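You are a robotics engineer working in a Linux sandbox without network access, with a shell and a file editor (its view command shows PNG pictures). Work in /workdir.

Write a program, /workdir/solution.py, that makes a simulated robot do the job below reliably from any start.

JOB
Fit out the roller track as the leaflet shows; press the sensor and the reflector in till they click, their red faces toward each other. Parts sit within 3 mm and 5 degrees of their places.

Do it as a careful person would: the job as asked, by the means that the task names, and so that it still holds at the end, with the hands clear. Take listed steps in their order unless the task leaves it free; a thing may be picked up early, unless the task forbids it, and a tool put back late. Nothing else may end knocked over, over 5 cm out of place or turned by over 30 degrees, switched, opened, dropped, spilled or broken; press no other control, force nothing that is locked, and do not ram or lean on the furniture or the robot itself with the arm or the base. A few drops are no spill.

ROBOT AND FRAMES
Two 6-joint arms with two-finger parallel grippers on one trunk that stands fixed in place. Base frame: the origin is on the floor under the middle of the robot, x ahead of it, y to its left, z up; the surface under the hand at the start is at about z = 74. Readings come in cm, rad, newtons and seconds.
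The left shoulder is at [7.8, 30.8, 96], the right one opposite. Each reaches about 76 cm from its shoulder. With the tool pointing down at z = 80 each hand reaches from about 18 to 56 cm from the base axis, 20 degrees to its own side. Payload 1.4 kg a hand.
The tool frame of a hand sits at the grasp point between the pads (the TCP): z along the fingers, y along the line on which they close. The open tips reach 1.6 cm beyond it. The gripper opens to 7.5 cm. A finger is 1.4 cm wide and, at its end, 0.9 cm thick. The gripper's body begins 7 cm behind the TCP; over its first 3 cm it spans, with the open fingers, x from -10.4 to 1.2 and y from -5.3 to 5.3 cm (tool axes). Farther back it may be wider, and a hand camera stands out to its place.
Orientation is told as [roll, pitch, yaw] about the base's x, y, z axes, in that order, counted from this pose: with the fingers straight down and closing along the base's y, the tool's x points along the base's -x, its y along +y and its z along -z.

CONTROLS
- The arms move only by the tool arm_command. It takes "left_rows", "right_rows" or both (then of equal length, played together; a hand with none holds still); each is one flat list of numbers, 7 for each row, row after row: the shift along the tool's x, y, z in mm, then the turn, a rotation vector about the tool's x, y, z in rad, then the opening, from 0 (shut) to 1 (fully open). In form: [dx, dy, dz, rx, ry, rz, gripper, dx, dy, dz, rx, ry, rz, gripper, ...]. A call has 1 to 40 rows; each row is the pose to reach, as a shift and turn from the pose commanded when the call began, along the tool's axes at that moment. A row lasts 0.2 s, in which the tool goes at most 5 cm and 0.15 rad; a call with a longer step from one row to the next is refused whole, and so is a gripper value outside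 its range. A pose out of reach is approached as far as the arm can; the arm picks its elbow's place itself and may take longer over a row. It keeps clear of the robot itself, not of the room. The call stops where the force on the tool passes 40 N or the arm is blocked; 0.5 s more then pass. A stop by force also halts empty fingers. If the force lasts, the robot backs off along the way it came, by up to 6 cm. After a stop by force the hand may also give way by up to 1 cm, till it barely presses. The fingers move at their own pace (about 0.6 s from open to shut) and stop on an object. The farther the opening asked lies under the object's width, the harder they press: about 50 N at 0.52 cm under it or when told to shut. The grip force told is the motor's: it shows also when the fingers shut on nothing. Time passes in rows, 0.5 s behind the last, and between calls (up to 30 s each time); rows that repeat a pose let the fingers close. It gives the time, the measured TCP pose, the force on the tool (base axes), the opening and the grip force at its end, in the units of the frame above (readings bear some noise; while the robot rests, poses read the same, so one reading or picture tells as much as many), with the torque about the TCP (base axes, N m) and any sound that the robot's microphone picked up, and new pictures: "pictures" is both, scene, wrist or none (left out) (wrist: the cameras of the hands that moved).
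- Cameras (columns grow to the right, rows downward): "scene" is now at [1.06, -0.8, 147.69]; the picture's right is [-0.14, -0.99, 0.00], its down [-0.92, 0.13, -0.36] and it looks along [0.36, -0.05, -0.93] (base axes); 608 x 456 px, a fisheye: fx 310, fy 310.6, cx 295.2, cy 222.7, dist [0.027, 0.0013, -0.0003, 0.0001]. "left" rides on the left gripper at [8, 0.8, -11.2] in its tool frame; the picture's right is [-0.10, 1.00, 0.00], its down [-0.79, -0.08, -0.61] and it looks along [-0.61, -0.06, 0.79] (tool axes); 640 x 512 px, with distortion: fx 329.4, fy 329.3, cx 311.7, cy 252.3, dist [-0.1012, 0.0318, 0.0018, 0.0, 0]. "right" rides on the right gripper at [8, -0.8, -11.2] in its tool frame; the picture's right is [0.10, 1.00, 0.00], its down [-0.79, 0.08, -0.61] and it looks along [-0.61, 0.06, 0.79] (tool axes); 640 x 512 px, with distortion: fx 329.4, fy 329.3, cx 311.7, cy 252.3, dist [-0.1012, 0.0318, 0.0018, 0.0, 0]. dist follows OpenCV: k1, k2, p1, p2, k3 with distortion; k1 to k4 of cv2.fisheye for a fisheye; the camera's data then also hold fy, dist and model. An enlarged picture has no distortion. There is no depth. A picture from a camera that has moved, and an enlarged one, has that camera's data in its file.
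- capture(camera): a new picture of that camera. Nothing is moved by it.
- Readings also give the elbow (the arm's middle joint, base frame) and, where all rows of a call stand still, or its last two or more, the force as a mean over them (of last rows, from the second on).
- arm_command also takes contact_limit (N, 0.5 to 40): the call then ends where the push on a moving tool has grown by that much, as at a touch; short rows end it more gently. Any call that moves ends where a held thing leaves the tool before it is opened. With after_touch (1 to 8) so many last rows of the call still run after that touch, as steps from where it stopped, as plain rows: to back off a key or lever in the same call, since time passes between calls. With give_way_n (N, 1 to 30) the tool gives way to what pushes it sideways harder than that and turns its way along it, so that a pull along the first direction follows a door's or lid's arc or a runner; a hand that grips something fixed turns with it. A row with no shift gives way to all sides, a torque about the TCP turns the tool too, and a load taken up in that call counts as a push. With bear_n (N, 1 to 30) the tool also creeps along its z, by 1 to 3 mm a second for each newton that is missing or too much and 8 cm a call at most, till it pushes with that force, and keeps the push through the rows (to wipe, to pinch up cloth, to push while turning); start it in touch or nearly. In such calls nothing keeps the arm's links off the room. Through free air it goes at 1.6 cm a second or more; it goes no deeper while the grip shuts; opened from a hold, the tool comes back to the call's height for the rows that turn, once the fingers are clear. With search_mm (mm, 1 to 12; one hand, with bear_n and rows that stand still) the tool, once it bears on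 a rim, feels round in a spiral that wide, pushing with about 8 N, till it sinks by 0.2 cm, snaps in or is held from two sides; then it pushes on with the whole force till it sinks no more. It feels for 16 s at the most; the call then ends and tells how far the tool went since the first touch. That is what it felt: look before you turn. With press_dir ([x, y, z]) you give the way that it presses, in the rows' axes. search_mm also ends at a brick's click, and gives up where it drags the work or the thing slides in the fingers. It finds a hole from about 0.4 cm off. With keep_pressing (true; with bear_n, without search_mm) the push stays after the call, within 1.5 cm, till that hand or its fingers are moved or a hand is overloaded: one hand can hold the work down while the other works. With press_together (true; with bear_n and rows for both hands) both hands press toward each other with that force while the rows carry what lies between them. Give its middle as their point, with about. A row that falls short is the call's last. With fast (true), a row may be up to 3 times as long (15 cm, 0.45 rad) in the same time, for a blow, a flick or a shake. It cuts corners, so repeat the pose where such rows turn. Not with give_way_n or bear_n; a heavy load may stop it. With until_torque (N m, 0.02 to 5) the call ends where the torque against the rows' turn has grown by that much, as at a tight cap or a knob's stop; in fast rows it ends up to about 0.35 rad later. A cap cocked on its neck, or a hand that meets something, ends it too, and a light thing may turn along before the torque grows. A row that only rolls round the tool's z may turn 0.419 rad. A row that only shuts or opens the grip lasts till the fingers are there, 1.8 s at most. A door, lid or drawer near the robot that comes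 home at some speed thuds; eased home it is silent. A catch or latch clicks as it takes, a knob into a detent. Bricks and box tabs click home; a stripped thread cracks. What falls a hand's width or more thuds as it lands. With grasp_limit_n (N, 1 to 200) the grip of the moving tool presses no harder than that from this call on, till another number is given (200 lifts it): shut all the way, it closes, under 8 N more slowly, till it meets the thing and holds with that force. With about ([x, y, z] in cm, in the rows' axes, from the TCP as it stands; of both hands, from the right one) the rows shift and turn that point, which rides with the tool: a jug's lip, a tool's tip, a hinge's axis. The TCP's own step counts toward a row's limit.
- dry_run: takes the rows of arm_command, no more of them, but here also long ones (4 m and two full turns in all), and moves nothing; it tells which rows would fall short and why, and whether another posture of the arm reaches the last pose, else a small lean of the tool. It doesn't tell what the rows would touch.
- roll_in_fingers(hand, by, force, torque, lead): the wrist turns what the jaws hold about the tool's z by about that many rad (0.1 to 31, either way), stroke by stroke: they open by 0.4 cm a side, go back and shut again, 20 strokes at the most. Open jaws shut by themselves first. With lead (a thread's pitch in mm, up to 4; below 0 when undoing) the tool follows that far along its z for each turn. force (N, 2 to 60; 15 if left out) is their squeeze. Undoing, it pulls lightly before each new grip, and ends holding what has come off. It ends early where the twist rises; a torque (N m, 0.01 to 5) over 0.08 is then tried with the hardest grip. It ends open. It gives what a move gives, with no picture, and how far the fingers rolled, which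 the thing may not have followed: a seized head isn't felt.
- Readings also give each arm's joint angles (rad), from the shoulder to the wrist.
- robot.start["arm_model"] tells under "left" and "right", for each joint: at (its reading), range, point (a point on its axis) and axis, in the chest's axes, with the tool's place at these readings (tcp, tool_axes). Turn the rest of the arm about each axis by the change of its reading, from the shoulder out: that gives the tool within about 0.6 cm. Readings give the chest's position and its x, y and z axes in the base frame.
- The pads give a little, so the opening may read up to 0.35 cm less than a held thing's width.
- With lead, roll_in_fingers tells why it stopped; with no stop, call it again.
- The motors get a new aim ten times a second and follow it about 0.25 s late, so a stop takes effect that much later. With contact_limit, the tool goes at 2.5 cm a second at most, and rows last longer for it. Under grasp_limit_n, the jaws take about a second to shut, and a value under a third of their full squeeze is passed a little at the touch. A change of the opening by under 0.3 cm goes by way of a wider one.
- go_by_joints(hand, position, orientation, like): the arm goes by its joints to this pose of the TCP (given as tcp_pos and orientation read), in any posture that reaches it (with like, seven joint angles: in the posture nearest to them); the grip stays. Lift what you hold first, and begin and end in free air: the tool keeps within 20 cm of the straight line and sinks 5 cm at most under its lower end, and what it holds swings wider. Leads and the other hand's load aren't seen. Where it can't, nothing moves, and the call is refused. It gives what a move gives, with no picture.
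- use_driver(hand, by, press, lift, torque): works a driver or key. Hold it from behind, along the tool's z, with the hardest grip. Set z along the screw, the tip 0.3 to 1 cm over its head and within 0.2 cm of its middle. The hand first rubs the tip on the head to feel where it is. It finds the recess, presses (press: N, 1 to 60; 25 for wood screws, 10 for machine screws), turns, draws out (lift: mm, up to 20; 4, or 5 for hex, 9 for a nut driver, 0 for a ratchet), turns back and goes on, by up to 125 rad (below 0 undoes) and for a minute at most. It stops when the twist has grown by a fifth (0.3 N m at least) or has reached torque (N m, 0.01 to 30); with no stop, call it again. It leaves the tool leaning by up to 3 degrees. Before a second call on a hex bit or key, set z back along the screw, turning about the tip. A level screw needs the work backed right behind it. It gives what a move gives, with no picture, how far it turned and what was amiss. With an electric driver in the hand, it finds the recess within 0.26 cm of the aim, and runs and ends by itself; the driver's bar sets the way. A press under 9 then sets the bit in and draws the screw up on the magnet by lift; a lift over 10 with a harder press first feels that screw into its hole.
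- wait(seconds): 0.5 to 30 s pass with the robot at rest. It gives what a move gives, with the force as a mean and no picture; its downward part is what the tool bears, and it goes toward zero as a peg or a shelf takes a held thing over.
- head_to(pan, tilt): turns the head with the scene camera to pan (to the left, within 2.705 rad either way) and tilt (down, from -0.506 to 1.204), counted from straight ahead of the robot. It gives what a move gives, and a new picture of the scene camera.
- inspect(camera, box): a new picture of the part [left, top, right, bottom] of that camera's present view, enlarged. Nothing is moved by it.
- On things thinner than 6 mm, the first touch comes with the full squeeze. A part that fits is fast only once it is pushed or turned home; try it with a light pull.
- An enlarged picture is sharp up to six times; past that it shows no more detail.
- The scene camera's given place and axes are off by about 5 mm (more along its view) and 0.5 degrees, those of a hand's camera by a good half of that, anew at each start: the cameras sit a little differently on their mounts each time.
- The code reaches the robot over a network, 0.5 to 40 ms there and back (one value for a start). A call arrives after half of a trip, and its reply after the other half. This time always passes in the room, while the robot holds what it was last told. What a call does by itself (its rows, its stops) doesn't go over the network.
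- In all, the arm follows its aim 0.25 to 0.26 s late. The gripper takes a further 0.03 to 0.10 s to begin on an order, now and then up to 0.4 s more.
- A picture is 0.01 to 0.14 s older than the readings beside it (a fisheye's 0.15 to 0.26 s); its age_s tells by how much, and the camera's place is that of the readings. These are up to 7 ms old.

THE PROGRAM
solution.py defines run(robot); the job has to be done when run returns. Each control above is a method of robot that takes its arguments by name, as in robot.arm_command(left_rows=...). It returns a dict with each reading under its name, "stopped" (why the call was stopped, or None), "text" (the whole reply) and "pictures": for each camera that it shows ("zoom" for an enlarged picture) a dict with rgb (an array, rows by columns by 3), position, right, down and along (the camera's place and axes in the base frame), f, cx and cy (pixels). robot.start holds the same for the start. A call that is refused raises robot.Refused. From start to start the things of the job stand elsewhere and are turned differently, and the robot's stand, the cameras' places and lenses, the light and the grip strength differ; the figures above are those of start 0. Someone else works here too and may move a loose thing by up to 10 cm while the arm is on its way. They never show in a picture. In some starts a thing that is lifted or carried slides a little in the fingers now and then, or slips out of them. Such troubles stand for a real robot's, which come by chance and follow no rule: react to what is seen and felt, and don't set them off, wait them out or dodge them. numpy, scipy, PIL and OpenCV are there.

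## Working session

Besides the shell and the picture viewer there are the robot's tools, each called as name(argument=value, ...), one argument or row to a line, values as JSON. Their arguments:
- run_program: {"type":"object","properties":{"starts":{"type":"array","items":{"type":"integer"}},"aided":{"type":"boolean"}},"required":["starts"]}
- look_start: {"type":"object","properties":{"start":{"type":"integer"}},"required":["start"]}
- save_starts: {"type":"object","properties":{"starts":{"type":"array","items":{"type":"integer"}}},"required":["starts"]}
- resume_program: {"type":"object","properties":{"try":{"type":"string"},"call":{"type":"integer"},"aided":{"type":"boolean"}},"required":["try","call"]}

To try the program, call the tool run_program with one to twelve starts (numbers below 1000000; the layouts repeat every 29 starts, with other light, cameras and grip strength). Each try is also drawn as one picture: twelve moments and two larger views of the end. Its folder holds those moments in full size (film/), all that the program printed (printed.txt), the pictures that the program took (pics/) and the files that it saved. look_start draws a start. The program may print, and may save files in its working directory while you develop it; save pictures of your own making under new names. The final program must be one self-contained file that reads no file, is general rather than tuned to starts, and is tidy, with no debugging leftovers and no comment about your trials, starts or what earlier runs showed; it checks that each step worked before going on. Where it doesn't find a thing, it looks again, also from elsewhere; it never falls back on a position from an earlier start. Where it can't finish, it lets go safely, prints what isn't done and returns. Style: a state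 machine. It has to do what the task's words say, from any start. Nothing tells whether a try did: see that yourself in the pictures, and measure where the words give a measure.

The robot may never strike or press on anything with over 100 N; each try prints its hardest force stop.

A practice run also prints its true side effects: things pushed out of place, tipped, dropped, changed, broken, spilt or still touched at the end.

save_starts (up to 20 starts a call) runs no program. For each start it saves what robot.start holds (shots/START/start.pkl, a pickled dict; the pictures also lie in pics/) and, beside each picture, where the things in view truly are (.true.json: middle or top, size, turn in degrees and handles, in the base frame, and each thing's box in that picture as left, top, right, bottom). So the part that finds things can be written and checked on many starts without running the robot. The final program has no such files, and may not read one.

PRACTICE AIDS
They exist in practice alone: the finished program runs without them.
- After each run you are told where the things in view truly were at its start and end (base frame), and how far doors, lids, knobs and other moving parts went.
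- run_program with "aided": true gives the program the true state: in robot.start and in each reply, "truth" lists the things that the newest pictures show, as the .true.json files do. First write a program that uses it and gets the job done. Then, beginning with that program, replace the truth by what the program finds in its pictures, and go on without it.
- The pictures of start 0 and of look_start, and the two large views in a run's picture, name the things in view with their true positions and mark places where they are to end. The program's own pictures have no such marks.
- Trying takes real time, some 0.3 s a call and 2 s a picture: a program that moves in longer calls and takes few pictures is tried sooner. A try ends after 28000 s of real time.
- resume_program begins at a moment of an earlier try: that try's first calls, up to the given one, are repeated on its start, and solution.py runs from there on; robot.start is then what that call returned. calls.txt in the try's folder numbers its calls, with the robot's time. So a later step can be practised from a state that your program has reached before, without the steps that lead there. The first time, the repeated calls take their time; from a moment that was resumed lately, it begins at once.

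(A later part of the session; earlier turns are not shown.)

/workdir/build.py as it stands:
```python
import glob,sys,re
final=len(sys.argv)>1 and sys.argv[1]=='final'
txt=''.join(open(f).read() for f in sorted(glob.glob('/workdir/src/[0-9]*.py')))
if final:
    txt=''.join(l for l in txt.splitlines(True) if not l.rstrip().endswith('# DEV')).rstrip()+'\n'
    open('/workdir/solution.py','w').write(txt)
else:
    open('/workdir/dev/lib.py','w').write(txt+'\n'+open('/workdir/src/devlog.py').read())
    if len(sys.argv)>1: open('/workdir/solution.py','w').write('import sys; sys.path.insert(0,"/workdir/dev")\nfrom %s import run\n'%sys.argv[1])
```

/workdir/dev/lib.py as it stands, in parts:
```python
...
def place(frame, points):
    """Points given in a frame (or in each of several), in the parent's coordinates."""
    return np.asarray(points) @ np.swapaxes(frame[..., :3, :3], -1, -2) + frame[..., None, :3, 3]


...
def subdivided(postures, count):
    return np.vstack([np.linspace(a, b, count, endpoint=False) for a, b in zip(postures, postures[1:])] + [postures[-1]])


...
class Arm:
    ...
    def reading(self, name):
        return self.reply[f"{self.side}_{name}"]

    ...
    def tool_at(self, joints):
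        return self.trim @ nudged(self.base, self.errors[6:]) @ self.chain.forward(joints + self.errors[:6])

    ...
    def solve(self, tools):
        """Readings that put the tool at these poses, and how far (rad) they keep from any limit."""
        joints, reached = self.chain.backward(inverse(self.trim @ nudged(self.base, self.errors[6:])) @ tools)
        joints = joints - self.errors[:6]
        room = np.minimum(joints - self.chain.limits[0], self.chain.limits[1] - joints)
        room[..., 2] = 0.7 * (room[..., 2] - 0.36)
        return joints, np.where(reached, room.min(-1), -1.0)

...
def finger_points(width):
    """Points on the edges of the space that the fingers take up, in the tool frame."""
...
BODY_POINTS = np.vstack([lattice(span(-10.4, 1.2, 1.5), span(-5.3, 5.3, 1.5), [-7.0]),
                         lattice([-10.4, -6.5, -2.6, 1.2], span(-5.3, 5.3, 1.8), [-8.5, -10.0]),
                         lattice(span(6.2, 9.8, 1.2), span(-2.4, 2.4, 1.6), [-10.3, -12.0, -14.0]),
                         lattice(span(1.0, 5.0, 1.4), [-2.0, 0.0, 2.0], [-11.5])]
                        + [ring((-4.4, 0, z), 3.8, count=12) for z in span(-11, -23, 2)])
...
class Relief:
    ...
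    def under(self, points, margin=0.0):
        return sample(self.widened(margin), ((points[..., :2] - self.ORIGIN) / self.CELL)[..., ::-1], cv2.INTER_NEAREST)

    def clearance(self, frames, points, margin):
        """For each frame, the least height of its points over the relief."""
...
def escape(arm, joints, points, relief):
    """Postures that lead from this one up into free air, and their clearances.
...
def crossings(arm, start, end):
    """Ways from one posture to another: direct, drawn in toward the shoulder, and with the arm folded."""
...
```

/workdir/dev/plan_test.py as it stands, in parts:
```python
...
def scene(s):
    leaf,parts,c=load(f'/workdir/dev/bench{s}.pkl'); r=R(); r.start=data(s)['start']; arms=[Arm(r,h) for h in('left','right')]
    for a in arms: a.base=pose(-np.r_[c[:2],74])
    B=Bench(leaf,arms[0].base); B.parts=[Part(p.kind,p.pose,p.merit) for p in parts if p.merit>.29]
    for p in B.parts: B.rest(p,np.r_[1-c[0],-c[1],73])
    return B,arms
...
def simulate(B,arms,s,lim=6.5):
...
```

```bash
cd /workdir; cat src/70_job.py
```

```text
# ----------------------------------------------------------------------------------- the job

HEAD_POSES = [(0.0, 1.0), (0.15, 0.9), (-0.15, 1.1)]
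LOOKOUTS = [(8.5, 9), (8.5, -8), (10, -43), (-2.5, 8), (-2.5, -8), (-7, -28), (18, -28), (-7, 30), (18, 32), (5, 46), (-11, 0)]
SURE = 0.29
PROBES = [0.0, 0.0, 0.15, -0.15, 0.0, 0.3, -0.3]
ALONG_PADS = np.array([1, 0, 1, 0, 1, 0])


class GiveUp(Exception):
    """The job cannot be finished."""


class Job:
    """The state machine. Every state is a method that returns the next state."""

    def __init__(self, robot):
        self.robot, self.head = robot, Head(robot)
        self.arms = [Arm(robot, side) for side in ("left", "right")]
        self.bench = self.planner = self.move = None
        self.hints, self.ghosts, self.fallen = [], [], set()
        self.setbacks = collections.Counter()

    def setback(self, what, most):
        """Count a thing that went wrong, and give up if it keeps happening."""
        self.setbacks[what] += 1
        if self.setbacks[what] > most:
            raise GiveUp(what)
        print(f"Setback: {what}.")
        LOG.text("SETBACK", what)  # DEV

    def allow(self, what, most):
        """Tells whether a precaution may be taken once more."""
        self.setbacks[what] += 1
        LOG.text("PRECAUTION", what)  # DEV
        return self.setbacks[what] <= most

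    # ---- moving

    def carried(self, arm):
        return [] if arm.held is None else [self.move.part]

    def route(self, arm, joints):
        """Move an arm through free air to a posture. Tells whether it got there."""
        carried = self.carried(arm)
        load = place(arm.held, carried[0].kind.cloud[::3]) if carried else np.zeros((0, 3))
        legs = plan_route(arm, joints, self.bench.relief(*carried), load)
        return legs is not None and all(arm.play(arm.path(leg, 0.7 if carried else 1.0)) for leg in legs)

    def park(self, arm):
        """Fold an arm away. Tells whether it is out of the way."""
        return np.abs(arm.joints - arm.PARKED).max() < 0.2 or self.route(arm, arm.PARKED) or self.route(arm, arm.PARKED)

    def travel(self, arm, tool):
        """Bring a hand to a pose, with the other arm out of the way. Tells whether it got there."""
        if not all(self.park(other) for other in self.arms if other is not arm):
            raise GiveUp("an arm cannot get out of the other's way")
        arm.trim = np.eye(4)
        joints, room = arm.solve(tool)
        return room > 0 and self.route(arm, joints)

    def tool_at_target(self):
        """The tool's pose that brings the held part to its target. A roller need not be spun for it.

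        The camera judges worst how the part sits along the pads, so later attempts probe along them.
        """
        move, arm, frame = self.move, self.move.arm, self.move.target
        if move.part.kind.rolls:
            here = arm.tool @ arm.held
            frame = pose(frame[:3, 3], Rotation.align_vectors([frame[:3, 0]], [here[:3, 0]])[0].as_matrix() @ here[:3, :3])
        return pose(PROBES[move.attempts % len(PROBES)] * np.cross(Z, arm.tool[:3, 1])) @ frame @ inverse(arm.held)

    # ---- seeing

    def look(self, arm, touching=False):
        """A view from the hand. The arm finds its own place from the fixtures in it, or else from the seated parts."""
        carried, doubt = self.carried(arm), levered(1.5 * arm.doubt(), -arm.tool[:3, 3])
        for landmarks in (FIXTURES, self.bench.landmarks()):
            view = arm.look()
            if not arm.sightings:
                arm.find_mount(view)
            load = [(arm.tool @ arm.held, part.kind.shape.solids) for part in carried]
            view.block([arm.hand(), self.bench.shoulders] + load + self.bench.things(*carried))
            found = fit_widely(view, landmarks, np.eye(4), doubt, *((4000, 5) if len(arm.sightings) < 4 else (600, 2)))
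            LOG.fit("locate", view, landmarks, found)  # DEV
            view.anchored = found.edges > 0.42 and found.share > 0.04
            if view.anchored or found.share < 0.01:
                break
        if view.anchored:
            tool = inverse(found.pose) @ arm.tool
            if not touching:
                arm.learn(tool, levered(found.covariance, tool[:3, 3]))
            arm.anchor(tool)
            view.camera = arm.tool @ arm.mount
        return view

    def look_at(self, point, *details):
        """The arm that has gone to look at a point and its view, or twice None."""
        arm, tool = self.planner.viewpoint(point, *details)
        if arm:
            arm.opening = FULL_OPENING
        return (arm, self.look(arm)) if arm and self.travel(arm, tool) else (None, None)

    def measure(self, arm, view, part, seat=None, tries=2400):
        """Fit a part where it is believed to lie, or in a seat."""
        view.block([arm.hand()] + self.bench.blockers(part))
        beliefs = [(seat, spread(0.08, 0.5))] if seat is not None else []
        beliefs += self.bench.beliefs(part, view.eye)
        extra = 0 if view.anchored else levered(arm.doubt(), part.pose[:3, 3] - arm.tool[:3, 3])
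        found = fit_part(view, part.kind, [(frame, doubt + extra) for frame, doubt in beliefs], tries)
        LOG.fit("part " + part.kind.name, view, part.kind.shape, found)  # DEV
        return found

    def measure_held(self, touching=False):
        """See how the part sits in the hand, and the hand over the track. Tells whether both showed."""
        move, arm, kind = self.move, self.move.arm, self.move.part.kind
        view = self.look(arm, touching).block([arm.hand()] + self.bench.blockers(move.part))
        firm, slid = spread([0.25, 0.06, 0.2], [0.8, 1.5, 0.8], arm.tool[:3, :3]), spread([0.7, 0.1, 0.5], [2, 11, 2], arm.tool[:3, :3])
        beliefs = [(arm.tool @ held, levered(doubt, arm.tool[:3, :3] @ held[:3, 3])) for held, doubt in ((move.gripped, firm), (arm.held, slid))]
        found = fit_part(view, kind, beliefs, 3600)
        LOG.fit("held " + kind.name, view, kind.shape, found)  # DEV
        if found.merit > SURE:
            arm.held = inverse(arm.tool) @ found.pose
            if kind.offset(found.pose, kind.settled(beliefs[0][0])) > 0.5:
                move.gripped = arm.held
        return found.merit > SURE and (view.anchored or move.seat is None)

    def take_in(self, view):
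        """Add the missing parts that a view shows. What only may be one is noted for a closer look."""
        for thorough in (False, True):
            self.bench.explain(view)
            kinds = [kind for kind in KINDS if self.bench.missing(kind) and not (thorough and kind in self.fallen)]
            found = [part for kind in kinds for part in self.bench.find(view, kind, thorough or kind in self.fallen)]
            for part in found:
                part.merit *= 0.7 ** sum(ghost.kind is part.kind and part.kind.offset(part.pose, ghost.pose) < 0.8 for ghost in self.ghosts)
            for part in distinct(found, 0.16):
                if self.bench.missing(part.kind) and not any(part.overlaps(other) for other in self.bench.parts):
                    if part.merit > SURE * (1.25 if thorough or part.kind in self.fallen else 1):
                        self.bench.parts.append(part)
                    else:
                        self.hints.append(part.middle)
        LOG.parts("survey", view, self.bench.parts)  # DEV

    def lose(self, part, what, most):
        """Forget a part that is not where it should be, and go to find it."""
        self.bench.parts.remove(part)
        self.hints = [part.middle]
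        self.fallen.add(part.kind)
        self.setback(f"the {part.kind.name} {what}", most)
        return self.survey

    # ---- states: getting to know the bench

    def find_track(self):
        for arm in self.arms:
            arm.play(arm.path([arm.aim, arm.PARKED]))
        for pan, tilt in HEAD_POSES:
            self.head.base = np.eye(4)
            track = self.head.find_track(self.head.point(pan, tilt))
            leaflet = None if track is None else self.head.find_leaflet()
            if leaflet is not None:
                self.bench = Bench(leaflet, inverse(track))
                self.planner = Planner(self.bench, self.arms)
                for arm in self.arms:
                    arm.base = inverse(track)
                return self.survey
        raise GiveUp("the track and its leaflet were not found")

    def survey(self):
        """Find the loose parts with the head's camera."""
        for arm in self.arms:
            self.park(arm)
        self.hints += [part.middle for part in self.bench.loose()]
        self.bench.parts[:] = [part for part in self.bench.parts if part.seat is not None]
        self.head.point(*HEAD_POSES[0])
        self.take_in(self.head.overview(self.bench.things()).block(self.bench.blockers()))
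        return self.calibrate

    def calibrate(self):
        for arm in self.arms:
            toward = np.clip(arm.shoulder[1], -20, 20) / 20
            for x, y, z, yaw, pitch in ((-2, 12, 18, 0, 8), (-1, -6, 15, 45, 20), (0, 22, 15, -50, 0), (-3, 4, 14, -70, 12), (-4, 0, 20, 0, 15)):
                if len(arm.sightings) < 4:
                    at = np.array([x, y * toward, z])
                    heading = np.arctan2(*(at - arm.shoulder)[1::-1])
                    axes = turn(Z * heading) @ turn(-Y * pitch * DEG) @ turn(Z * yaw * toward * DEG) @ TOOL_DOWN
                    if self.travel(arm, pose(at, axes)):
                        view = self.look(arm)
                        arm.tint = view.measure_tint(arm.tint) if view.anchored and not yaw else arm.tint
            if len(arm.sightings) < 2:
                raise GiveUp(f"the {arm.side} hand's camera does not find the track")
        return self.look_around

    def look_around(self):
        """Look with the hands' cameras for the parts that the head did not see."""
        lookouts, seen = [np.array([x, y, 1.5]) for x, y in LOOKOUTS], []
        while any(map(self.bench.missing, KINDS)) and lookouts and len(seen) < 18:
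            point = self.hints.pop(0) if self.hints else lookouts.pop(0)
            if not any(np.linalg.norm(point - other) < 2.5 for other in seen + [part.middle for part in self.bench.loose()]):
                seen.append(point)
                arm, view = self.look_at(point)
                if arm:
                    self.take_in(view.block([arm.hand()] + self.bench.blockers()))
        self.hints = []
        return self.choose

    def tell_face(self):
        """Find out which side of the reflector is the red one."""
        part = self.bench.loose(REFLECTOR)[0]
        if not self.allow("look at the reflector", 8):
            raise GiveUp("the reflector's red face does not show")
        if self.setbacks["look at the reflector"] == 4 and (move := self.planner.aside(part)):
            self.move = move
            return self.approach
        arm, view = self.look_at(part.middle + 0.4 * part.pose[:3, 2], part, part.pose[:3, 0])
        if arm:
            found = self.measure(arm, view, part)
            if found.merit < SURE / 2:
                return self.lose(part, "is not where it was seen", 4)
            part.pose = part.kind.settled(found.pose)
            part.tell_face(view)
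        return self.choose

    # ---- states: moving one part

    def choose(self):
        kind = next((kind for kind in KINDS if self.bench.open_places(kind)), None)
        kind = next((kind for kind in KINDS if self.bench.open_places(kind) and kind not in LOG.skip), None)  # DEV
        if kind is None:
            return self.verify
        if not self.bench.loose(kind):
            self.setback(f"a {kind.name} is missing", 1)
            return self.survey
        self.move = self.planner.next_move(kind)
        if self.move is None:
            self.setback(f"no {kind.name} can be gripped", 1)
            return self.survey
        if self.move.seat is not None and not self.move.part.face_known:
            return self.tell_face
        if not self.allow("moves", 45):
            raise GiveUp("too many moves were needed")
        LOG.move(self.move)  # DEV
        return self.approach

    def approach(self):
        """Hover over the part and see whether it and its neighbours lie as they did."""
        move, arm, part = self.move, self.move.arm, self.move.part
        arm.opening = move.width + 2 * move.gap
        if not any(self.travel(arm, move.over_source(height)) for height in (7, 5, 3.5)):
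            self.planner.failed.append(move.over_source(0))
            self.setback(f"the hand does not get to the {part.kind.name}", 5)
            return self.choose
        view = self.look(arm)
        if not self.aim_at_part(view):
            return self.seek
        for other in self.bench.loose():
            if other is not part and np.linalg.norm(other.middle - part.middle) < 12 + other.kind.radius:
                found = self.measure(arm, view, other, tries=600)
                if found.merit > 1.3 * SURE and found.share > 0.7 and view.anchored:
                    other.pose = other.kind.settled(found.pose)
                elif found.merit < 0.1 and found.share > 0.8 and self.allow("survey for a neighbour", 3):
                    return self.survey
        tools = (part.pose @ move.turn @ move.grip)[None]
        cost, room = grip_costs(arm, tools, np.array([move.width]), self.bench.relief(part))
        if (np.isinf(cost[0]) or room[0] < min(move.gap, 0.5)) and self.allow(("new grip", part), 1):
            return self.choose
        if move.target is not None:
            move.gap = room[0] or move.gap
        return self.grasp

    def aim_at_part(self, view):
        """Set the move's source by a view from close by. Tells whether the part is there."""
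        move, part = self.move, self.move.part
        found = self.measure(move.arm, view, part)
        if found.merit < SURE * 0.7 ** self.setbacks["seek", part]:
            return False
        move.source = part.kind.settled(found.pose) @ move.turn
        if view.anchored or part.kind.offset(found.pose, part.pose) > 1:
            part.pose = part.kind.settled(found.pose)
            self.bench.rest(part, view.eye)
        return True

    def seek(self):
        """The part does not show from over it. See from another side whether it is there."""
        part = self.move.part
        arm, view = self.look_at(part.middle, part) if self.allow(("seek", part), 2) else (None, None)
        if arm and (found := self.measure(arm, view, part)).merit > SURE:
            part.pose = part.kind.settled(found.pose)
            self.planner.failed.append(self.move.over_source(0))
            return self.choose
        self.ghosts.append(part)
        return self.lose(part, "is not where it was seen", 6)

    def grasp(self):
        move, arm, part = self.move, self.move.arm, self.move.part
        arm.opening = move.width + 2 * move.gap
        arm.glide(move.over_source(3.0), 0.8)
        before = move.source
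        if not self.aim_at_part(self.look(arm)):
            return self.seek
        if part.kind.offset(move.source, part.kind.settled(before)) > 0.8 and self.allow("look again", 6):
            return self.choose
        tool = move.over_source(0)
        arm.lower(move.over_source(1.2), 0.6, move.way)
        arm.lower(tool, 0.3, move.way)
        LOG.note("at grip", gap(tool, arm.tool))  # DEV
        if gap(tool, arm.tool)[2] > -0.3:
            arm.set_opening(0)
            if move.target is not None and abs(arm.reading("width") + 0.12 - move.width) < 0.35:
                planned = inverse(move.grip)
                arm.held = move.gripped = nudged(planned, gap(inverse(arm.tool) @ move.source, planned) * ALONG_PADS)
                part.seat = None
                return self.carry
            arm.set_opening(move.width + 2 * move.gap)
        arm.shift(np.r_[4.5 * move.way, 0, 0, 0])
        if move.target is None:
            return self.survey
        self.planner.failed.append(tool)
        self.setback(f"the grip on the {part.kind.name} missed", 6)
        return self.choose

    def carry(self):
        move, arm = self.move, self.move.arm
        arm.glide(raised(arm.tool, 2.5), 0.4)
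        if not any(self.travel(arm, raised(move.target @ inverse(arm.held), max(move.entry, 0.5) + height)) for height in (2.0, 1.2, 0.5)):
            raise GiveUp(f"there is no way to carry the {move.part.kind.name}")
        return self.align

    def align(self):
        """Bring the part to just above where it goes in."""
        move, arm = self.move, self.move.arm
        for height, stride in ((0.9, 0.45), (0.1, 0.2)):
            if not self.measure_held():
                self.setback(f"the {move.part.kind.name} is hard to see in the hand", 8)
            over = raised(self.tool_at_target(), move.entry + height)
            LOG.note("align", gap(over, arm.tool))  # DEV
            if gap(over, arm.tool)[2] > -2 * stride:
                arm.glide(raised(over, 2.5 * stride), 0.3)
            arm.lower(over, stride)
        LOG.note("at entry", gap(over, arm.tool))  # DEV
        return self.insert if move.entry else self.set_down

    def set_down(self):
        self.move.arm.lower(raised(self.tool_at_target(), -0.25), 0.2)
        return self.release

    def insert(self):
        """Lower the part. If it lands on the rim, rub it round there lightly."""
        move, arm, kind = self.move, self.move.arm, self.move.part.kind
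        tool, arm.heard = self.tool_at_target(), ""
        for radius in (None, 0.35, 0.55):
            if radius and gap(tool, arm.tool)[2] < -0.3 and "snap" not in arm.heard:
                arm.rise(-arm.lag()[2] - 0.3, 0.3)
                arm.wiggle(radius)
            arm.lower(tool, 0.3)
            LOG.note("inserted", gap(tool, arm.tool))  # DEV
        if "snap" in arm.heard:
            return self.release
        arm.lower(raised(tool, -0.25), 0.3)
        seen = self.measure_held(touching=True)
        LOG.note("seen", gap(move.target, arm.tool @ arm.held))  # DEV
        if kind.offset(arm.tool @ arm.held, move.target) < 0.6 * move.entry or (not seen and gap(tool, arm.tool)[2] > -0.3):
            return self.press if kind.clicks and move.seat is not None else self.release
        return self.back_out

    def press(self):
        """Push harder step by step, till the part clicks."""
        arm = self.move.arm
        for stage in range(7):
            if "snap" in arm.heard:
                return self.release
            if stage == 4:
                arm.wiggle(0.15, turns=2)
            arm.rise(-0.6, 0.15)
        pressed = arm.tool
        arm.rise(-arm.lag()[2] + 1.4, 0.3)
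        LOG.note("pulled", gap(arm.tool, pressed))  # DEV
        fast = "snap" in arm.heard or gap(arm.tool, pressed)[2] < 0.7
        return self.release if fast else self.back_out

    def back_out(self):
        move, arm = self.move, self.move.arm
        height = move.entry + 1.8 + gap(move.target, arm.tool @ arm.held)[2]
        arm.shift(np.r_[-arm.lag()[:2] * 0.7, height - arm.lag()[2], 0, 0, 0], 0.4)
        move.attempts += 1
        self.setback(f"the {move.part.kind.name} did not go in", 16)
        return self.align

    def release(self):
        move, arm, part = self.move, self.move.arm, self.move.part
        arm.shift(-0.8 * arm.lag(), 0.3)
        part.pose, arm.held = part.kind.settled(move.target), None
        arm.set_opening(move.width + 2 * move.release_gap)
        arm.glide(raised(arm.tool, 5.5), 0.45)
        return self.check

    def check(self):
        """See whether the part has stayed where it was put."""
        move, arm, part = self.move, self.move.arm, self.move.part
        view = self.look(arm)
        expected = part.pose if move.entry else None
        found = self.measure(arm, view, part, expected)
        if found.merit < SURE:
            arm, view = self.look_at(part.middle, part)
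            found = self.measure(arm, view, part, expected) if arm else found
        fast = part.kind.clicks and move.seat is not None
        if found.merit < SURE and not fast:
            return self.lose(part, "is not where it was put", 4)
        LOG.note("placed", gap(part.pose, part.kind.settled(found.pose)))  # DEV
        if move.seat is not None and (fast or part.kind.offset(found.pose, move.seat) < 0.5):
            part.pose, part.seat = move.seat, move.seat
            return self.choose
        if view.anchored:
            part.pose = part.kind.settled(found.pose)
        if move.seat is not None:
            self.setback(f"the {part.kind.name} does not sit right", 6)
        return self.choose

    def recover(self):
        self.move.part.pose = pose(np.r_[self.move.arm.tool[:2, 3], 3.0])
        return self.lose(self.move.part, "slipped out of the fingers", 4)

    # ---- states: ending

    def verify(self):
        """With the hands clear, see that everything still sits in its place."""
        for arm in self.arms:
            self.park(arm)
        self.head.point(*HEAD_POSES[0])
        overview = self.head.overview(self.bench.things())
        for part in [part for part in self.bench.parts if part.seat is not None and not part.kind.clicks]:
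            found = fit(overview.block(self.bench.blockers(part)), part.kind.shape, part.pose, spread(0.15, 1.5), (4, 3, 2, 2))
            LOG.fit("verify " + part.kind.name, overview, part.kind.shape, found)  # DEV
            if found.merit < 0.2 or part.kind.offset(found.pose, part.seat) > 0.5:
                arm, view = self.look_at(part.middle, part)
                if arm and self.measure(arm, view, part, part.seat).merit < 0.1:
                    return self.lose(part, "has left its place", 2)
        return self.finish

    def give_up(self):
        """Put a held part back where it was taken from."""
        for arm in self.arms:
            if arm.held is not None:
                tool, arm.trim = self.move.source @ inverse(arm.held), np.eye(4)
                if not self.travel(arm, raised(tool, 2.0)):
                    tool = raised(arm.tool, -arm.tool[2, 3])
                arm.lower(tool, 0.6)
                arm.held = None
                arm.set_opening(self.move.width + 2 * self.move.gap)
                arm.rise(5.0)
        return self.finish

    def finish(self):
        if self.bench:
            for arm in self.arms:
                self.park(arm)
        counts = [(len(self.bench.open_places(kind) if self.bench else kind.places), kind.name) for kind in KINDS]
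        undone = ", ".join(f"{count} x {name}" for count, name in counts if count)
        print(f"Not fitted: {undone}." if undone else "The roller track is fitted out.")

    def work(self, state):
        while state:
            LOG.state(self, state)  # DEV
            try:
                state = state()
            except Dropped:
                state = self.finish if state == self.give_up else self.recover
            except (GiveUp, self.robot.Refused) as reason:
                print(f"Giving up: {reason}.")
                LOG.text("GIVE UP", reason)  # DEV
                state = None if state == self.finish else self.finish if state == self.give_up else self.give_up


def run(robot):
    job = Job(robot)
    job.work(job.find_track)
```

```bash
cd /workdir; cat src/50_bench.py
```

```text
# ------------------------------------------------------------------------ parts and the bench


class Kind:
    """A sort of part. Its frame has the world's axes when it sits in its place.

    entry: how far above its place it is just clear of the track. twins: turns that leave the part
    as it is. holds: ways to grip it, each (tool x, width, pad points with their costs, depths);
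    a pad point lies `depth` beyond the TCP. berths: its poses in the holder strip.
    """

    def __init__(self, name, shape, paint, places, entry, twins, holds, berths=()):
        self.name, self.shape, self.paint, self.entry = name, shape, paint, entry
        self.places, self.berths = [pose(at) for at in places], berths
        self.twins = pose(axes=turn(np.array(twins) * DEG))
        self.rolls, self.clicks = name.endswith("roller"), name in ("sensor", "reflector")
        self.body = shape.solids[0].corners
        self.middle = self.body.mean(0)
        self.radius = np.linalg.norm(shape.corners - self.middle, axis=1).max()
        self.cloud = shape.points[::max(1, len(shape.points) // 300)]
        self.rests = [np.eye(3)] if self.rolls else self.stable_attitudes()
        self.grips, self.widths, grip_costs = (np.array(column) for column in zip(*self.list_grips(holds)))
        # A pick is a turn of the part's frame and a grip. A roller may be taken from any side.
        spins = np.array([0, -7, 7, -14, 14, -20, 20, -26, 26, -32, 32] if self.rolls else [0])
        self.turns = (self.twins[:, None] @ pose(axes=turn(np.outer(spins * DEG, X)))).reshape(-1, 4, 4)
        self.pick_costs = np.add.outer(np.tile((spins / 8) ** 2, len(twins)), grip_costs)
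        picks = np.transpose(np.unravel_index(np.argsort(self.pick_costs, axis=None), self.pick_costs.shape))
        self.batches = np.split(picks, [n for n in (200, 600, 1600, 4000, 9000) if n < len(picks)])

    def stable_attitudes(self):
        """The ways it can lie on a level surface; the first is upright."""
        hull, rests = ConvexHull(self.shape.corners), [np.eye(3)]
        for plane in hull.equations[np.argsort(hull.equations[:, 3] + hull.equations[:, :3] @ self.middle)[::-1]]:
            down, height = plane[:3], -(plane[:3] @ self.middle + plane[3])
            known = max(-(rest @ twin[:3, :3] @ down)[2] for rest in rests for twin in self.twins) > 0.99
            if not known and height < 2.5 and (hull.equations @ np.r_[self.middle + height * down, 1]).max() < 1e-6:
                rests.append(Rotation.align_vectors([-Z], [down])[0].as_matrix())
        return rests

    def list_grips(self, holds):
        for forward, width, pads, depths in holds:
            upright = np.c_[forward, np.cross(-Z, forward), -Z]
            for (rank, pad), depth, pitch in itertools.product(pads, depths, span(-60, 60, 7.5) * DEG):
                grip = pose(pad, upright @ turn(Y * pitch)) @ pose(-Z * depth)
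                bite = (TIP - depth) * np.cos(pitch) + 0.65 * abs(np.sin(pitch))
                if bite > 0.05 and not self.shape.holds(place(grip, finger_points(width + 0.3) + 0.35 * Z)).any():
                    yield grip, width, rank + 7 * max(0.85 - bite, 0) ** 2 + 0.8 * (depth - depths[0]) + (pitch / 0.52) ** 2
        # As a last resort the corners of the fingertips pinch a roller's axle.
        for pitch in span(7.5, 37.5, 7.5) * DEG if self.rolls else ():
            yield pose((4.38, 0, -0.3), TOOL_DOWN @ turn(Y * pitch)) @ pose((-0.7, 0, -TIP)), 0.6, 14 + (pitch / 0.4) ** 2

    def settled(self, frame):
        """The twin of a pose that has the part's z uppermost."""
        if self.rolls:
            side = unit(np.cross(Z, frame[:3, 0]))
            return pose(frame[:3, 3], np.c_[frame[:3, 0], side, np.cross(frame[:3, 0], side)])
        return max(frame @ self.twins, key=lambda twin: round(twin[2, 2], 3))

    def offset(self, frame, goal):
        """How far the farthest corner of the part is from where it would be at the goal."""
        misses = place(self.settled(frame) @ self.twins, self.body) - place(goal, self.body)
        return np.linalg.norm(misses, axis=-1).max(1).min()

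    def level(self, frame):
        """The nearest attitude in which the part rests on a level surface."""
        ups = np.array([rest[2] for rest in self.rests]) @ self.twins[:, :3, :3] @ frame[:3, :3].T
        up = max(ups.reshape(-1, 3), key=lambda up: up[2])
        return Rotation.align_vectors([Z], [up])[0].as_matrix() @ frame[:3, :3]

    def lying(self, attitude, spots):
        """Poses with this attitude and the part's middle over spots on its support."""
        lift = -place(pose(axes=attitude), self.shape.corners)[:, 2].min()
        return pose(spots + Z * lift - attitude @ self.middle * (1, 1, 0), attitude)


TIP = 1.65
FINGER_STEPS = [((0.55, TIP), (-0.65, 0.7), 0.88), ((-1.2, 0.55), (-3.15, 0.85), 1.0),
                ((-2.95, -1.2), (-5.05, 0.85), 1.8), ((-4.7, -2.95), (-7.87, 0.85), 2.2), ((-7.0, -4.7), (-10.4, 0.85), 2.2)]


@functools.lru_cache(maxsize=None)
def finger_points(width):
    """Points on the edges of the space that the fingers take up, in the tool frame."""
    rows = []
    for (top, bottom), ends, thickness in FINGER_STEPS:
        sides, step = np.array([0, thickness]) + width / 2, 0.45 - 0.2 * min(bottom, 0)
        rows += [lattice(span(*ends, step), sides, [bottom]), lattice(ends, span(*sides, step), [bottom]),
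                 lattice(ends, sides, span(top, bottom, step))]
    points = np.unique(np.vstack(rows).round(3), axis=0)
    return np.vstack([points, points * (1, -1, 1)])


BODY_POINTS = np.vstack([lattice(span(-10.4, 1.2, 1.5), span(-5.3, 5.3, 1.5), [-7.0]),
                         lattice([-10.4, -6.5, -2.6, 1.2], span(-5.3, 5.3, 1.8), [-8.5, -10.0]),
                         lattice(span(6.2, 9.8, 1.2), span(-2.4, 2.4, 1.6), [-10.3, -12.0, -14.0]),
                         lattice(span(1.0, 5.0, 1.4), [-2.0, 0.0, 2.0], [-11.5])]
                        + [ring((-4.4, 0, z), 3.8, count=12) for z in span(-11, -23, 2)])

HALF_TURNS = [(0, 0, 0), (0, 0, 180), (0, 180, 0), (180, 0, 0)]
ROLLER_WIDTH = 2.2
ROLLER_HOLDS = [(-X, ROLLER_WIDTH, [(0.8 * abs(x), (x, 0, 0)) for x in span(-3.3, 3.3, 0.83)], (0.8, 0.95, 1.1, 1.25, 1.4, 1.55, 1.75))]
ROLLER_PLACES = [(0, y, 4.47) for y in NOTCHES]
BRAKE = Kind("brake roller", roller_shape("red"), "red", [ROLLER_PLACES[k] for k in (5, 2)], 1.35, HALF_TURNS[:2], ROLLER_HOLDS)
STEEL = Kind("steel roller", roller_shape("steel"), "steel", [ROLLER_PLACES[k] for k in (6, 4, 3, 1, 0)], 1.35, HALF_TURNS[:2], ROLLER_HOLDS)
GUIDE = Kind("side guide", guide_shape(), "yellow", [(x, 1.3, RAIL_TOP + 0.9) for x in (5.2, -5.2)], 1.2, HALF_TURNS,
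             [(-Y, 1.6, [(0, (0, -3.2, 0)), (0.2, (0, -4.2, 0)), (0.8, (0, -5.4, 0)), (2.5, (0, -7, 0))], (1.05, 1.2, 1.35, 1.6))])
STOP = Kind("end stop", stop_shape(), "orange", [(0, STOP_SLOT, 5.75)], 2.75, HALF_TURNS[:2],
            [(-X, 0.8, [(0.5 * abs(x), (x, 0, 1.6)) for x in (0, -1.5, 1.5, -3, 3)], (0.0, 0.7, 1.3))])
SENSOR = Kind("sensor", sensor_shape(), "blue", [(-SOCKET_X, SOCKET_Y, POST_TOP)], 1.05, HALF_TURNS[:1],
              [(way, 1.95, [(2.5 * abs(x) + 2 * (z - 2) ** 2, x * way + z * Z) for x in (0, -0.55, 0.55) for z in (2.0, 2.4, 2.8)], (0.6, 0.9, 1.2, 1.5))
               for way in (X, -X, Y, -Y)], [pose(SENSOR_HOLDER, turn(Z * yaw * DEG)) for yaw in (0, 90, 180, 270)])
REFLECTOR = Kind("reflector", reflector_shape(), "white", [(SOCKET_X, SOCKET_Y, POST_TOP)], 1.0, HALF_TURNS[:1],
                 [(way, width, [(2 * abs(x) + 2 * (z - 2.5) ** 2, x * way + z * Z) for x in shifts for z in (2.5, 3.2)], (0.3, 0.7, 1.15, 1.5, 1.8))
                  for way, width, shifts in ((X, 2.96, [0]), (-X, 2.96, [0]), (Y, 1.05, [0, -0.9, 0.9]), (-Y, 1.05, [0, -0.9, 0.9]))],
                 [pose(REFLECTOR_HOLDER, turn(Z * yaw * DEG)) for yaw in (0, 180)])
KINDS = [BRAKE, STEEL, GUIDE, STOP, SENSOR, REFLECTOR]


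class Part:
    """A part on the bench. `seat` is its place in the track, once it sits there."""

    def __init__(self, kind, frame, merit):
        self.kind, self.pose, self.merit, self.seat = kind, kind.settled(frame), merit, None
        self.face_known = kind is not REFLECTOR

    @property
    def middle(self):
        return place(self.pose, self.kind.middle[None])[0]

    @property
    def thing(self):
        return self.pose, self.kind.shape.solids

    @property
    def in_track(self):
        x, y, _ = place(self.pose, self.kind.cloud).T
        return bool(((np.abs(x) < 5.3) & (np.abs(y) < 15.3)).any())

    def overlaps(self, other):
        cores = [place(inverse(b.pose) @ a.pose, (a.kind.cloud + a.kind.middle) / 2) for a, b in ((self, other), (other, self))]
        return other.kind.shape.holds(cores[0]).mean() + self.kind.shape.holds(cores[1]).mean() > 0.05

    def tell_face(self, view):
        """The reflector's front and back have one outline; see which of them is red."""
        both = self.pose @ pose(axes=turn([0 * Z, np.pi * Z]))
        scores = [paint_match(view, self.kind.shape, frame) for frame in both]
        if not self.face_known and abs(scores[0] - scores[1]) > 0.14:
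            self.pose, self.face_known = both[np.argmax(scores)], True


class Relief:
    """The height of everything on the bench, on a grid."""

    CELL, ORIGIN, SIZE = 0.1, np.array([-36.0, -76.0]), (860, 1570)

    def __init__(self, things, under=None):
        self.heights = np.zeros(self.SIZE, np.float32) if under is None else under.heights.copy()
        self.grown = {0: self.heights}
        for frame, solids in things:
            for solid in solids:
                cells = (place(frame, solid.corners)[:, :2] - self.ORIGIN) / self.CELL
                (a, b), (c, d) = np.clip([np.floor(cells.min(0)), np.ceil(cells.max(0)) + 1], 0, self.SIZE).astype(int)
                points = lattice(np.arange(a, c), np.arange(b, d), [0])[:, :2] * self.CELL + self.ORIGIN
                normals = solid.normals @ frame[:3, :3].T
                rise = np.where(np.abs(normals[:, 2]) < 1e-6, 1e-6, normals[:, 2])
                levels = (normals @ frame[:3, 3] - solid.offsets + 0.01 - points @ normals[:, :2].T) / rise
                top, bottom = levels[:, rise > 0].min(1), levels[:, rise < 0].max(1)
                window = self.heights[a:c, b:d]
                np.maximum(window, np.where(top > bottom, top, 0).reshape(window.shape), out=window)

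    def widened(self, margin):
        """The greatest height within about `margin` around each cell."""
        if margin not in self.grown:
            cells = round(margin / self.CELL)
            square = round(0.4 * cells)
            heights = cv2.dilate(self.heights, np.ones((2 * square + 1,) * 2, np.uint8))
            self.grown[margin] = cv2.dilate(heights, cv2.getStructuringElement(cv2.MORPH_CROSS, (3, 3)), iterations=cells - square)
        return self.grown[margin]

    def under(self, points, margin=0.0):
        return sample(self.widened(margin), ((points[..., :2] - self.ORIGIN) / self.CELL)[..., ::-1], cv2.INTER_NEAREST)

    def clearance(self, frames, points, margin):
        """For each frame, the least height of its points over the relief."""
        if not frames.size:
            return np.zeros(0)
        rows = (pose(np.r_[-self.ORIGIN, 0]) @ frames.reshape(-1, 4, 4) / self.CELL).astype(np.float32)
        x, y, z = (rows[:, k].copy() @ np.c_[points, np.ones(len(points))].T.astype(np.float32) for k in range(3))
        return (z * self.CELL - cv2.remap(self.widened(margin), y, x, cv2.INTER_NEAREST)).min(1).reshape(frames.shape[:-2])


@functools.lru_cache(maxsize=1)
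def fitted_track(seats):
    """The fixtures together with the bodies of seated parts, given as pairs of kind and position."""
    return Shape(FIXTURES.solids + [Solid(kind.body + at, smooth=kind.rolls) for kind, at in seats], step=0.4)


class Bench:
    """What is known to stand on the bench."""

    def __init__(self, leaflet, base):
        self.parts, self.leaflet, self.shoulders = [], leaflet, (base, SHOULDERS)
        self.fixed = Relief([(np.eye(4), FIXTURES.solids + PALLET + NEXT_BENCH_AND_WALL), (leaflet, LEAFLET_BULK), self.shoulders])

    def loose(self, kind=None):
        return [part for part in self.parts if part.seat is None and kind in (None, part.kind)]

    def open_places(self, kind):
        return [goal for goal in kind.places if not any(goal is part.seat for part in self.parts)]

    def missing(self, kind):
        return len(kind.places) - sum(part.kind is kind for part in self.parts)

    def things(self, *but):
        return [part.thing for part in self.parts if part not in but]

    def blockers(self, *but):
        return self.things(*but) + [(np.eye(4), TRACK_BULK), (self.leaflet, LEAFLET.solids), self.shoulders]

    def relief(self, *but):
        return Relief(self.things(*but), self.fixed)

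    def landmarks(self):
        return fitted_track(tuple((part.kind, tuple(part.seat[:3, 3])) for part in self.parts if part.seat is not None))

    def explain(self, view):
        shapes = [(np.eye(4), self.landmarks()), (np.eye(4), BENCH_TOP), (self.leaflet, LEAFLET)]
        return view.explain(shapes, [place(self.leaflet, LEAFLET.corners), PALLET[0].corners])

    def supports(self, view, fallen):
        """Sets of spots in view on which a part may lie. One that has fallen may also lie on the rollers."""
        spots = lattice(span(BENCH_X[0] + 0.5, BENCH_X[1], 0.3), span(BENCH_Y[0] + 0.5, BENCH_Y[1], 0.3), [0])
        spots = spots[view.shows(spots + Z, slack=np.inf)]
        heights = self.relief(*self.loose()).under(spots, 0.4)
        spots[:, 2] = np.where((heights > 0.9) & (np.abs(spots[:, 1]) > 20) & (spots[:, 1] < 50), 0.6, heights)
        on_top = spots[(np.abs(spots[:, 0]) < 6) & (np.abs(spots[:, 1]) < 16)] * (1, 1, 0) + Z * (RAIL_TOP - 0.3)
        return [spots[heights < 1.9]] + [on_top] * fallen

    def find(self, view, kind, fallen=False):
        """All that looks like a part of this kind in the view, the likeliest first."""
        circle = 2 * np.pi / (1 + (len(kind.twins) > 1 and not (fallen and kind is STOP)))
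        yaws = turn(np.outer(span(0, circle, min(0.26, 0.55 / kind.radius))[:-1], Z))
        painted = np.maximum(view.paint(kind.paint), view.paint("glass") * kind.clicks)
        found = []
        for spots, rest in itertools.product(self.supports(view, fallen), kind.rests if fallen else kind.rests[:1]):
            heights = place(kind.lying(rest, np.zeros(3)), kind.body)[:, 2]
            likely = spots[sample(painted, view.project(spots + Z * heights.max())[0]) > 0.65]
            for start in search(view, kind.shape, likely + Z * heights.mean(), yaws @ rest, 8 + 5 * len(kind.places), kind.middle):
                result = fit(view, kind.shape, start, resting_spread(kind, start, 0.4, 5, fallen), (5, 4, 3, 2, 2))
                found.append(Part(kind, result.pose, result.merit))
        found = distinct([part for part in found if not self.printed(part)], 0.07)[:3 + len(kind.places)]
        for part in found:
            result = fit_either(view, kind.shape, self.beliefs(part, view.eye), 800)
            part.pose, part.merit = kind.settled(result.pose), result.merit
            part.tell_face(view)
            self.rest(part, view.eye)
        return distinct(found, 0.1)

    def printed(self, part):
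        """Whether the part would lie within the leaflet, and so is only one of its pictures."""
        depth, side, _ = local(self.leaflet, part.middle)
        return depth > -0.3 and abs(side) < 21

    def beliefs(self, part, eye):
        """How a part may lie: level on what is under it, if that is flat, or else askew."""
        kind, sight = part.kind, eye - part.middle
        attitude = kind.level(part.pose)
        level = pose(part.middle - attitude @ kind.middle, attitude)
        points = place(level, np.vstack([kind.shape.corners, kind.shape.points]))
        soles = points[points[:, 2] < points[:, 2].min() + 0.05]
        beliefs = [(part.pose, resting_spread(kind, part.pose, 0.4, 4, askew=True))]
        for height in np.unique(self.fixed.under(soles).round(1))[::-1]:
            rise = height - soles[0, 2]
            if abs(rise) < 0.75 and np.mean(self.fixed.under(soles + sight / sight[2] * rise) > height - 0.1) > 0.45:
                return [(pose(sight / sight[2] * rise) @ level, spread([0.4, 0.4, 0.06], [0.5, 0.5, 4]))] + beliefs
        return beliefs

    def rest(self, part, eye):
        """If the part seems a little in or over its support, move it along the line of sight."""
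        points = place(part.pose, np.vstack([part.kind.shape.corners, part.kind.shape.points]))
        depths = self.fixed.under(points) - points[:, 2]
        depth, sight = depths[depths < 0.35].max(initial=-1), eye - part.middle
        if depth > -0.25:
            part.pose = pose(sight / sight[2] * depth) @ part.pose


def fit_part(view, kind, beliefs, tries=2400):
    """Fit a part from close by.

    The reflector's white turns dark in the hand's shadow. A guide's long edges fit anywhere along it, so its holes are sought.
    """
    view.least_paint = 0.7 * (kind is REFLECTOR)
    found = fit_either(view, kind.shape, beliefs, tries)
    if kind is GUIDE:
        slides = np.outer(span(-10.5, 10.5, 0.1), found.pose[:3, 1])
        top, darkness = 0.9 * np.sign(local(found.pose, view.eye)[2]), 0
        for y in (-10, 10):
            core, rim = (place(found.pose, ring((0, y, top), radius, count=8)) + slides[:, None] for radius in (0.15, 0.55))
            inside, outside = (sample(view.tones, view.project(points)[0])[..., 0] for points in (core, rim))
            darkness += np.maximum(1 - inside.mean(1) / (outside.min(1) + 1), 0) * view.shows(rim).all(1)
        if darkness.max() > darkness[len(slides) // 2] + 0.15:
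            slid = fit_widely(view, kind.shape, pose(slides[darkness.argmax()]) @ found.pose, beliefs[0][1], tries)
            return slid if slid.merit > 0.9 * found.merit else found
    return found


def distinct(parts, least):
    """The parts with some merit, the likeliest first, without those that overlap a likelier one."""
    kept = []
    for part in sorted(parts, key=lambda part: -part.merit * min(part.kind.radius, 5) ** 0.3):
        if part.merit > least and not any(part.overlaps(other) for other in kept):
            kept.append(part)
    return kept


def resting_spread(kind, frame, shift, degrees, askew=False):
    """The doubt about a part that rests on something, given the doubt about its place and heading."""
    slope, height = (8, 0.5) if askew else (4, 0.3) if kind.rolls else (1.5, 0.15)
    if kind.rolls:
        return spread([shift, shift, height], [1, slope, degrees], kind.settled(frame)[:3, :3])
    return spread([shift, shift, height], [slope, slope, degrees])
```

```bash
cd /workdir; cat dev/plan_test.py; cp -r src /tmp/src_ctx8
```

```text
from tk import *
import lib
class R: pass
def scene(s):
    leaf,parts,c=load(f'/workdir/dev/bench{s}.pkl'); r=R(); r.start=data(s)['start']; arms=[Arm(r,h) for h in('left','right')]
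    for a in arms: a.base=pose(-np.r_[c[:2],74])
    B=Bench(leaf,arms[0].base); B.parts=[Part(p.kind,p.pose,p.merit) for p in parts if p.merit>.29]
    for p in B.parts: B.rest(p,np.r_[1-c[0],-c[1],73])
    return B,arms
def go(B,arm,tool,part,L,what):
    j,room=arm.solve(tool)
    if room<=0: return False
    load_=place(arm.held,part.kind.cloud[::3]) if part else np.zeros((0,3))
    legs=plan_route(arm,j,B.relief(*[part]*(part is not None)),load_)
    if legs is not None: arm.aim=arm.joints=j
    return legs is not None
def routes(B,arms,m,L):
    arm=m.arm
    for o in arms:
        if o is not arm and abs(o.aim-o.PARKED).max()>.2:
            if plan_route(o,o.PARKED,B.relief(),np.zeros((0,3))) is None: L.append('  NO PARK')
            o.aim=o.joints=o.PARKED
    arm.held=None; arm.opening=m.width+2*m.gap; arm.reply=dict(arm.reply); arm.reply[arm.side+'_width']=arm.opening
    if not any(go(B,arm,m.over_source(h),None,L,'a') for h in (7,5,3.5)): L.append('  NO APPROACH'); LOG.move(m)
    arm.held=inverse(m.grip); arm.opening=0; arm.reply[arm.side+'_width']=m.width; arm.aim=arm.joints=arm.solve(raised(m.over_source(0),2.0))[0]
    e=m.part.kind.entry if m.seat is not None else .5
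    if not any(go(B,arm,raised(m.target@m.grip,e+h),m.part,L,'c') for h in (2,1.2,.5)): L.append('  NO CARRY'); LOG.move(m)
    arm.held=None; arm.opening=m.width+2*m.release_gap; arm.aim=arm.joints=arm.solve(raised(m.target@m.grip,5.))[0]
def simulate(B,arms,s,lim=6.5):
    P=Planner(B,arms); t0=time.time(); [setattr(a,'aim',a.PARKED) for a in arms]; L=[]; LOG.w=L.append
    for k in KINDS:
        for tries in range(12):
            if not B.open_places(k) or not B.loose(k): break
            m=P.next_move(k)
            if m is None: L.append('  FAIL %s %s'%(k.name,B.loose(k)[0].middle)); B.parts.remove(B.loose(k)[0]); continue
            if m.cost>lim or lim<7 and (m.seat is None or m.part.seat is not None): LOG.move(m)
            if m.target is None: m.target=m.source
            routes(B,arms,m,L)
            m.part.pose=m.part.kind.settled(m.target); m.part.seat=m.seat
    print(s,'%.0fs'%(time.time()-t0)); print('\n'.join(L).replace('  MOVE',''),flush=True)
if __name__=='__main__':
  for s in map(int,sys.argv[1:]): simulate(*scene(s),s)
```

```bash
cd /workdir; export OMP_NUM_THREADS=1; python build.py; grep -n "SHOULDERS" -A4 src/20_shapes.py; cat > dev/c5.py <<'E'
from plan_test import *
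import plan_test
B,arms=scene(5)
orig=plan_test.go
def go2(B,arm,tool,part,L,what):
    ok=orig(B,arm,tool,part,L,what)
    if not ok and what=='c':
        j,room=arm.solve(tool); print('room',room)
        relief=B.relief(part); load_=place(arm.held,part.kind.cloud[::3])
        points=np.vstack([finger_points(round(max(arm.opening, arm.reading("width")), 1))[::2], BODY_POINTS, load_])
        es=[escape(arm,q,points,relief) for q in (arm.aim,j)]
        for ps,cl in es: print(np.round(cl,1), np.round(arm.tool_at(ps[-1])[:3,3],1), np.round(ps[0],2))
        up,down=es[0][0],es[1][0]
        for across in crossings(arm,up[-1],down[-1]):
            tools=arm.tool_at(subdivided(across,42//(len(across)-1)))
            c=relief.clearance(tools,points,2.0); k=c.argmin()
            P=place(tools[k],points); d=P[:,2]-relief.under(P,2.0)
            print(round(c.min(),1),k,np.round(P[d.argmin()],1),d.argmin(),len(points)-len(load_))
    return ok
plan_test.go=go2
simulate(B,arms,5)
E
python dev/c5.py
```

```text
167:SHOULDERS = [Solid(box((-7.5, 17.1), 43.5, (82, 86.2)))] + [Solid(*[ring((6, y, z), 5.0) for z in (86, 101)]) for y in (-30, 30)]
168-LEAFLET = Shape([Solid(box((0, 0.3), 21.1, (0.15, 0.15)), box((14.7, 15.0), 21.1, (25.5, 25.5)), smooth=True)], step=1.0)
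169-LEAFLET_BULK = [Solid(box((-0.1, 20), 21.2, (0, 0)), box((14.5, 20), 21.2, (26.5, 26.5)))]
170-BENCH_X, BENCH_Y = (-15.1, 35.0), (-48.5, 62.0)
171-BENCH_TOP = Shape([Solid(box((-15.1, 60), (-48.5, 90), (-3, 0)))], step=1.0)
room 0.40899952932480477
[ 2.   3.5  5.   6.5  8.   9.5 11. ] [ 12.6 -32.2  13.1] [-0.08  0.9   1.33  0.91  1.58  0.02]
[ 2.   3.5  5.   6.5  8.   9.5 11.  11. ] [ 4.6 -2.5 21.3] [ 0.74  0.83  1.19  1.13  1.57 -0.83]
-14.1 7 [ 25.7 -24.   12.4] 503 437
-14.1 7 [ 25.7 -23.6  12.4] 500 437
-13.9 11 [ 25.4 -22.3  12.6] 500 437
-12.7 8 [ 24.  -22.7  12.8] 565 437
-12.1 11 [ 23.7 -22.7  12.8] 565 437
-5.9 8 [ 20.3 -22.9  12.8] 565 437
-5.2 11 [ 19.9 -22.9  12.8] 565 437
0.6 8 [ 16.7 -23.1  12.8] 565 437
1.7 11 [ 16.1 -23.1  12.8] 565 437
1.2 12 [-15.7 -29.8  13.4] 570 437
0.0 10 [-15.7 -29.8  12.2] 570 437
-11.7 7 [ 25.3 -23.8  14.8] 501 437
-8.7 7 [ 24.8 -23.9  16.9] 563 437
room 0.4351864972978967
[ 2.   3.5  5.   6.5  8.   9.5 11. ] [ 12.6 -32.2  13.1] [-0.08  0.9   1.33  0.91  1.58  0.02]
[ 1.2  2.7  4.2  5.7  7.2  8.7 10.2 11. ] [ 5.2 -1.9 20.5] [ 0.74  0.83  1.21  1.1   1.57 -0.83]
-14.3 7 [ 25.9 -24.   12.3] 503 437
-14.3 7 [ 25.8 -23.6  12.3] 500 437
-14.1 11 [ 25.5 -22.3  12.5] 500 437
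-13.0 8 [ 24.1 -22.6  12.6] 565 437
-12.6 11 [ 23.9 -22.7  12.6] 565 437
-6.5 8 [ 20.5 -22.9  12.6] 565 437
-5.6 11 [ 20.  -22.9  12.6] 565 437
0.3 8 [ 16.8 -23.1  12.6] 565 437
1.4 11 [ 16.2 -23.1  12.6] 565 437
1.3 14 [-15.7 -29.8  13.5] 570 437
0.3 11 [-15.7 -29.8  12.5] 570 437
-11.8 7 [ 25.4 -23.8  14.7] 501 437
-8.7 7 [ 24.8 -23.9  16.9] 563 437
room 0.45764671844986515
[ 2.   3.5  5.   6.5  8.   9.5 11. ] [ 12.6 -32.2  13.1] [-0.08  0.9   1.33  0.91  1.58  0.02]
[ 0.5  2.   3.5  5.   6.5  8.   9.5 11.  11. ] [ 4.6 -2.5 21.3] [ 0.74  0.84  1.22  1.08  1.57 -0.83]
-14.1 7 [ 25.7 -24.   12.4] 503 437
-14.1 7 [ 25.7 -23.6  12.4] 500 437
-13.9 11 [ 25.4 -22.3  12.6] 500 437
-12.7 8 [ 24.  -22.7  12.8] 565 437
-12.1 11 [ 23.7 -22.7  12.8] 565 437
-5.9 8 [ 20.3 -22.9  12.8] 565 437
-5.2 11 [ 19.9 -22.9  12.8] 565 437
0.6 8 [ 16.7 -23.1  12.8] 565 437
1.7 11 [ 16.1 -23.1  12.8] 565 437
1.2 12 [-15.7 -29.8  13.4] 570 437
0.0 10 [-15.7 -29.8  12.2] 570 437
-11.7 7 [ 25.3 -23.8  14.8] 501 437
-8.7 7 [ 24.8 -23.9  16.9] 563 437
5 26s
 steel roller left from [1.6 19.1 1.5] to [23.1 30.1 1.1] ASIDE cost 8.5 tilt 8/15 spin -6 pad [-0.0 0.0] depth 1.25 gap 0.80/1.30
 steel roller left from [-1.1 6.2 2.0] to [20.2 47.0 1.1] ASIDE cost 13.1 tilt 24/22 spin 0 pad [-1.6 0.0] depth 1.75 gap 0.80/1.30
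 sensor right from [2.0 -9.3 3.5] to [-4.0 -38.5 1.8] ASIDE cost 2.3 tilt 22/22 spin 0 pad [0.5 0.0] depth 2.45 gap 1.30/1.30
 steel roller left from [13.5 23.8 1.7] to [0.0 9.3 4.5] cost 7.1 tilt 15/15 spin -6 pad [0.0 0.0] depth 1.40 gap 0.80/0.50
  NO CARRY
 side guide right from [15.7 -32.5 1.0] to [5.2 1.3 6.4] cost 1.4 tilt 0/0 spin 0 pad [0.0 -3.2] depth 1.20 gap 1.30/1.30
```

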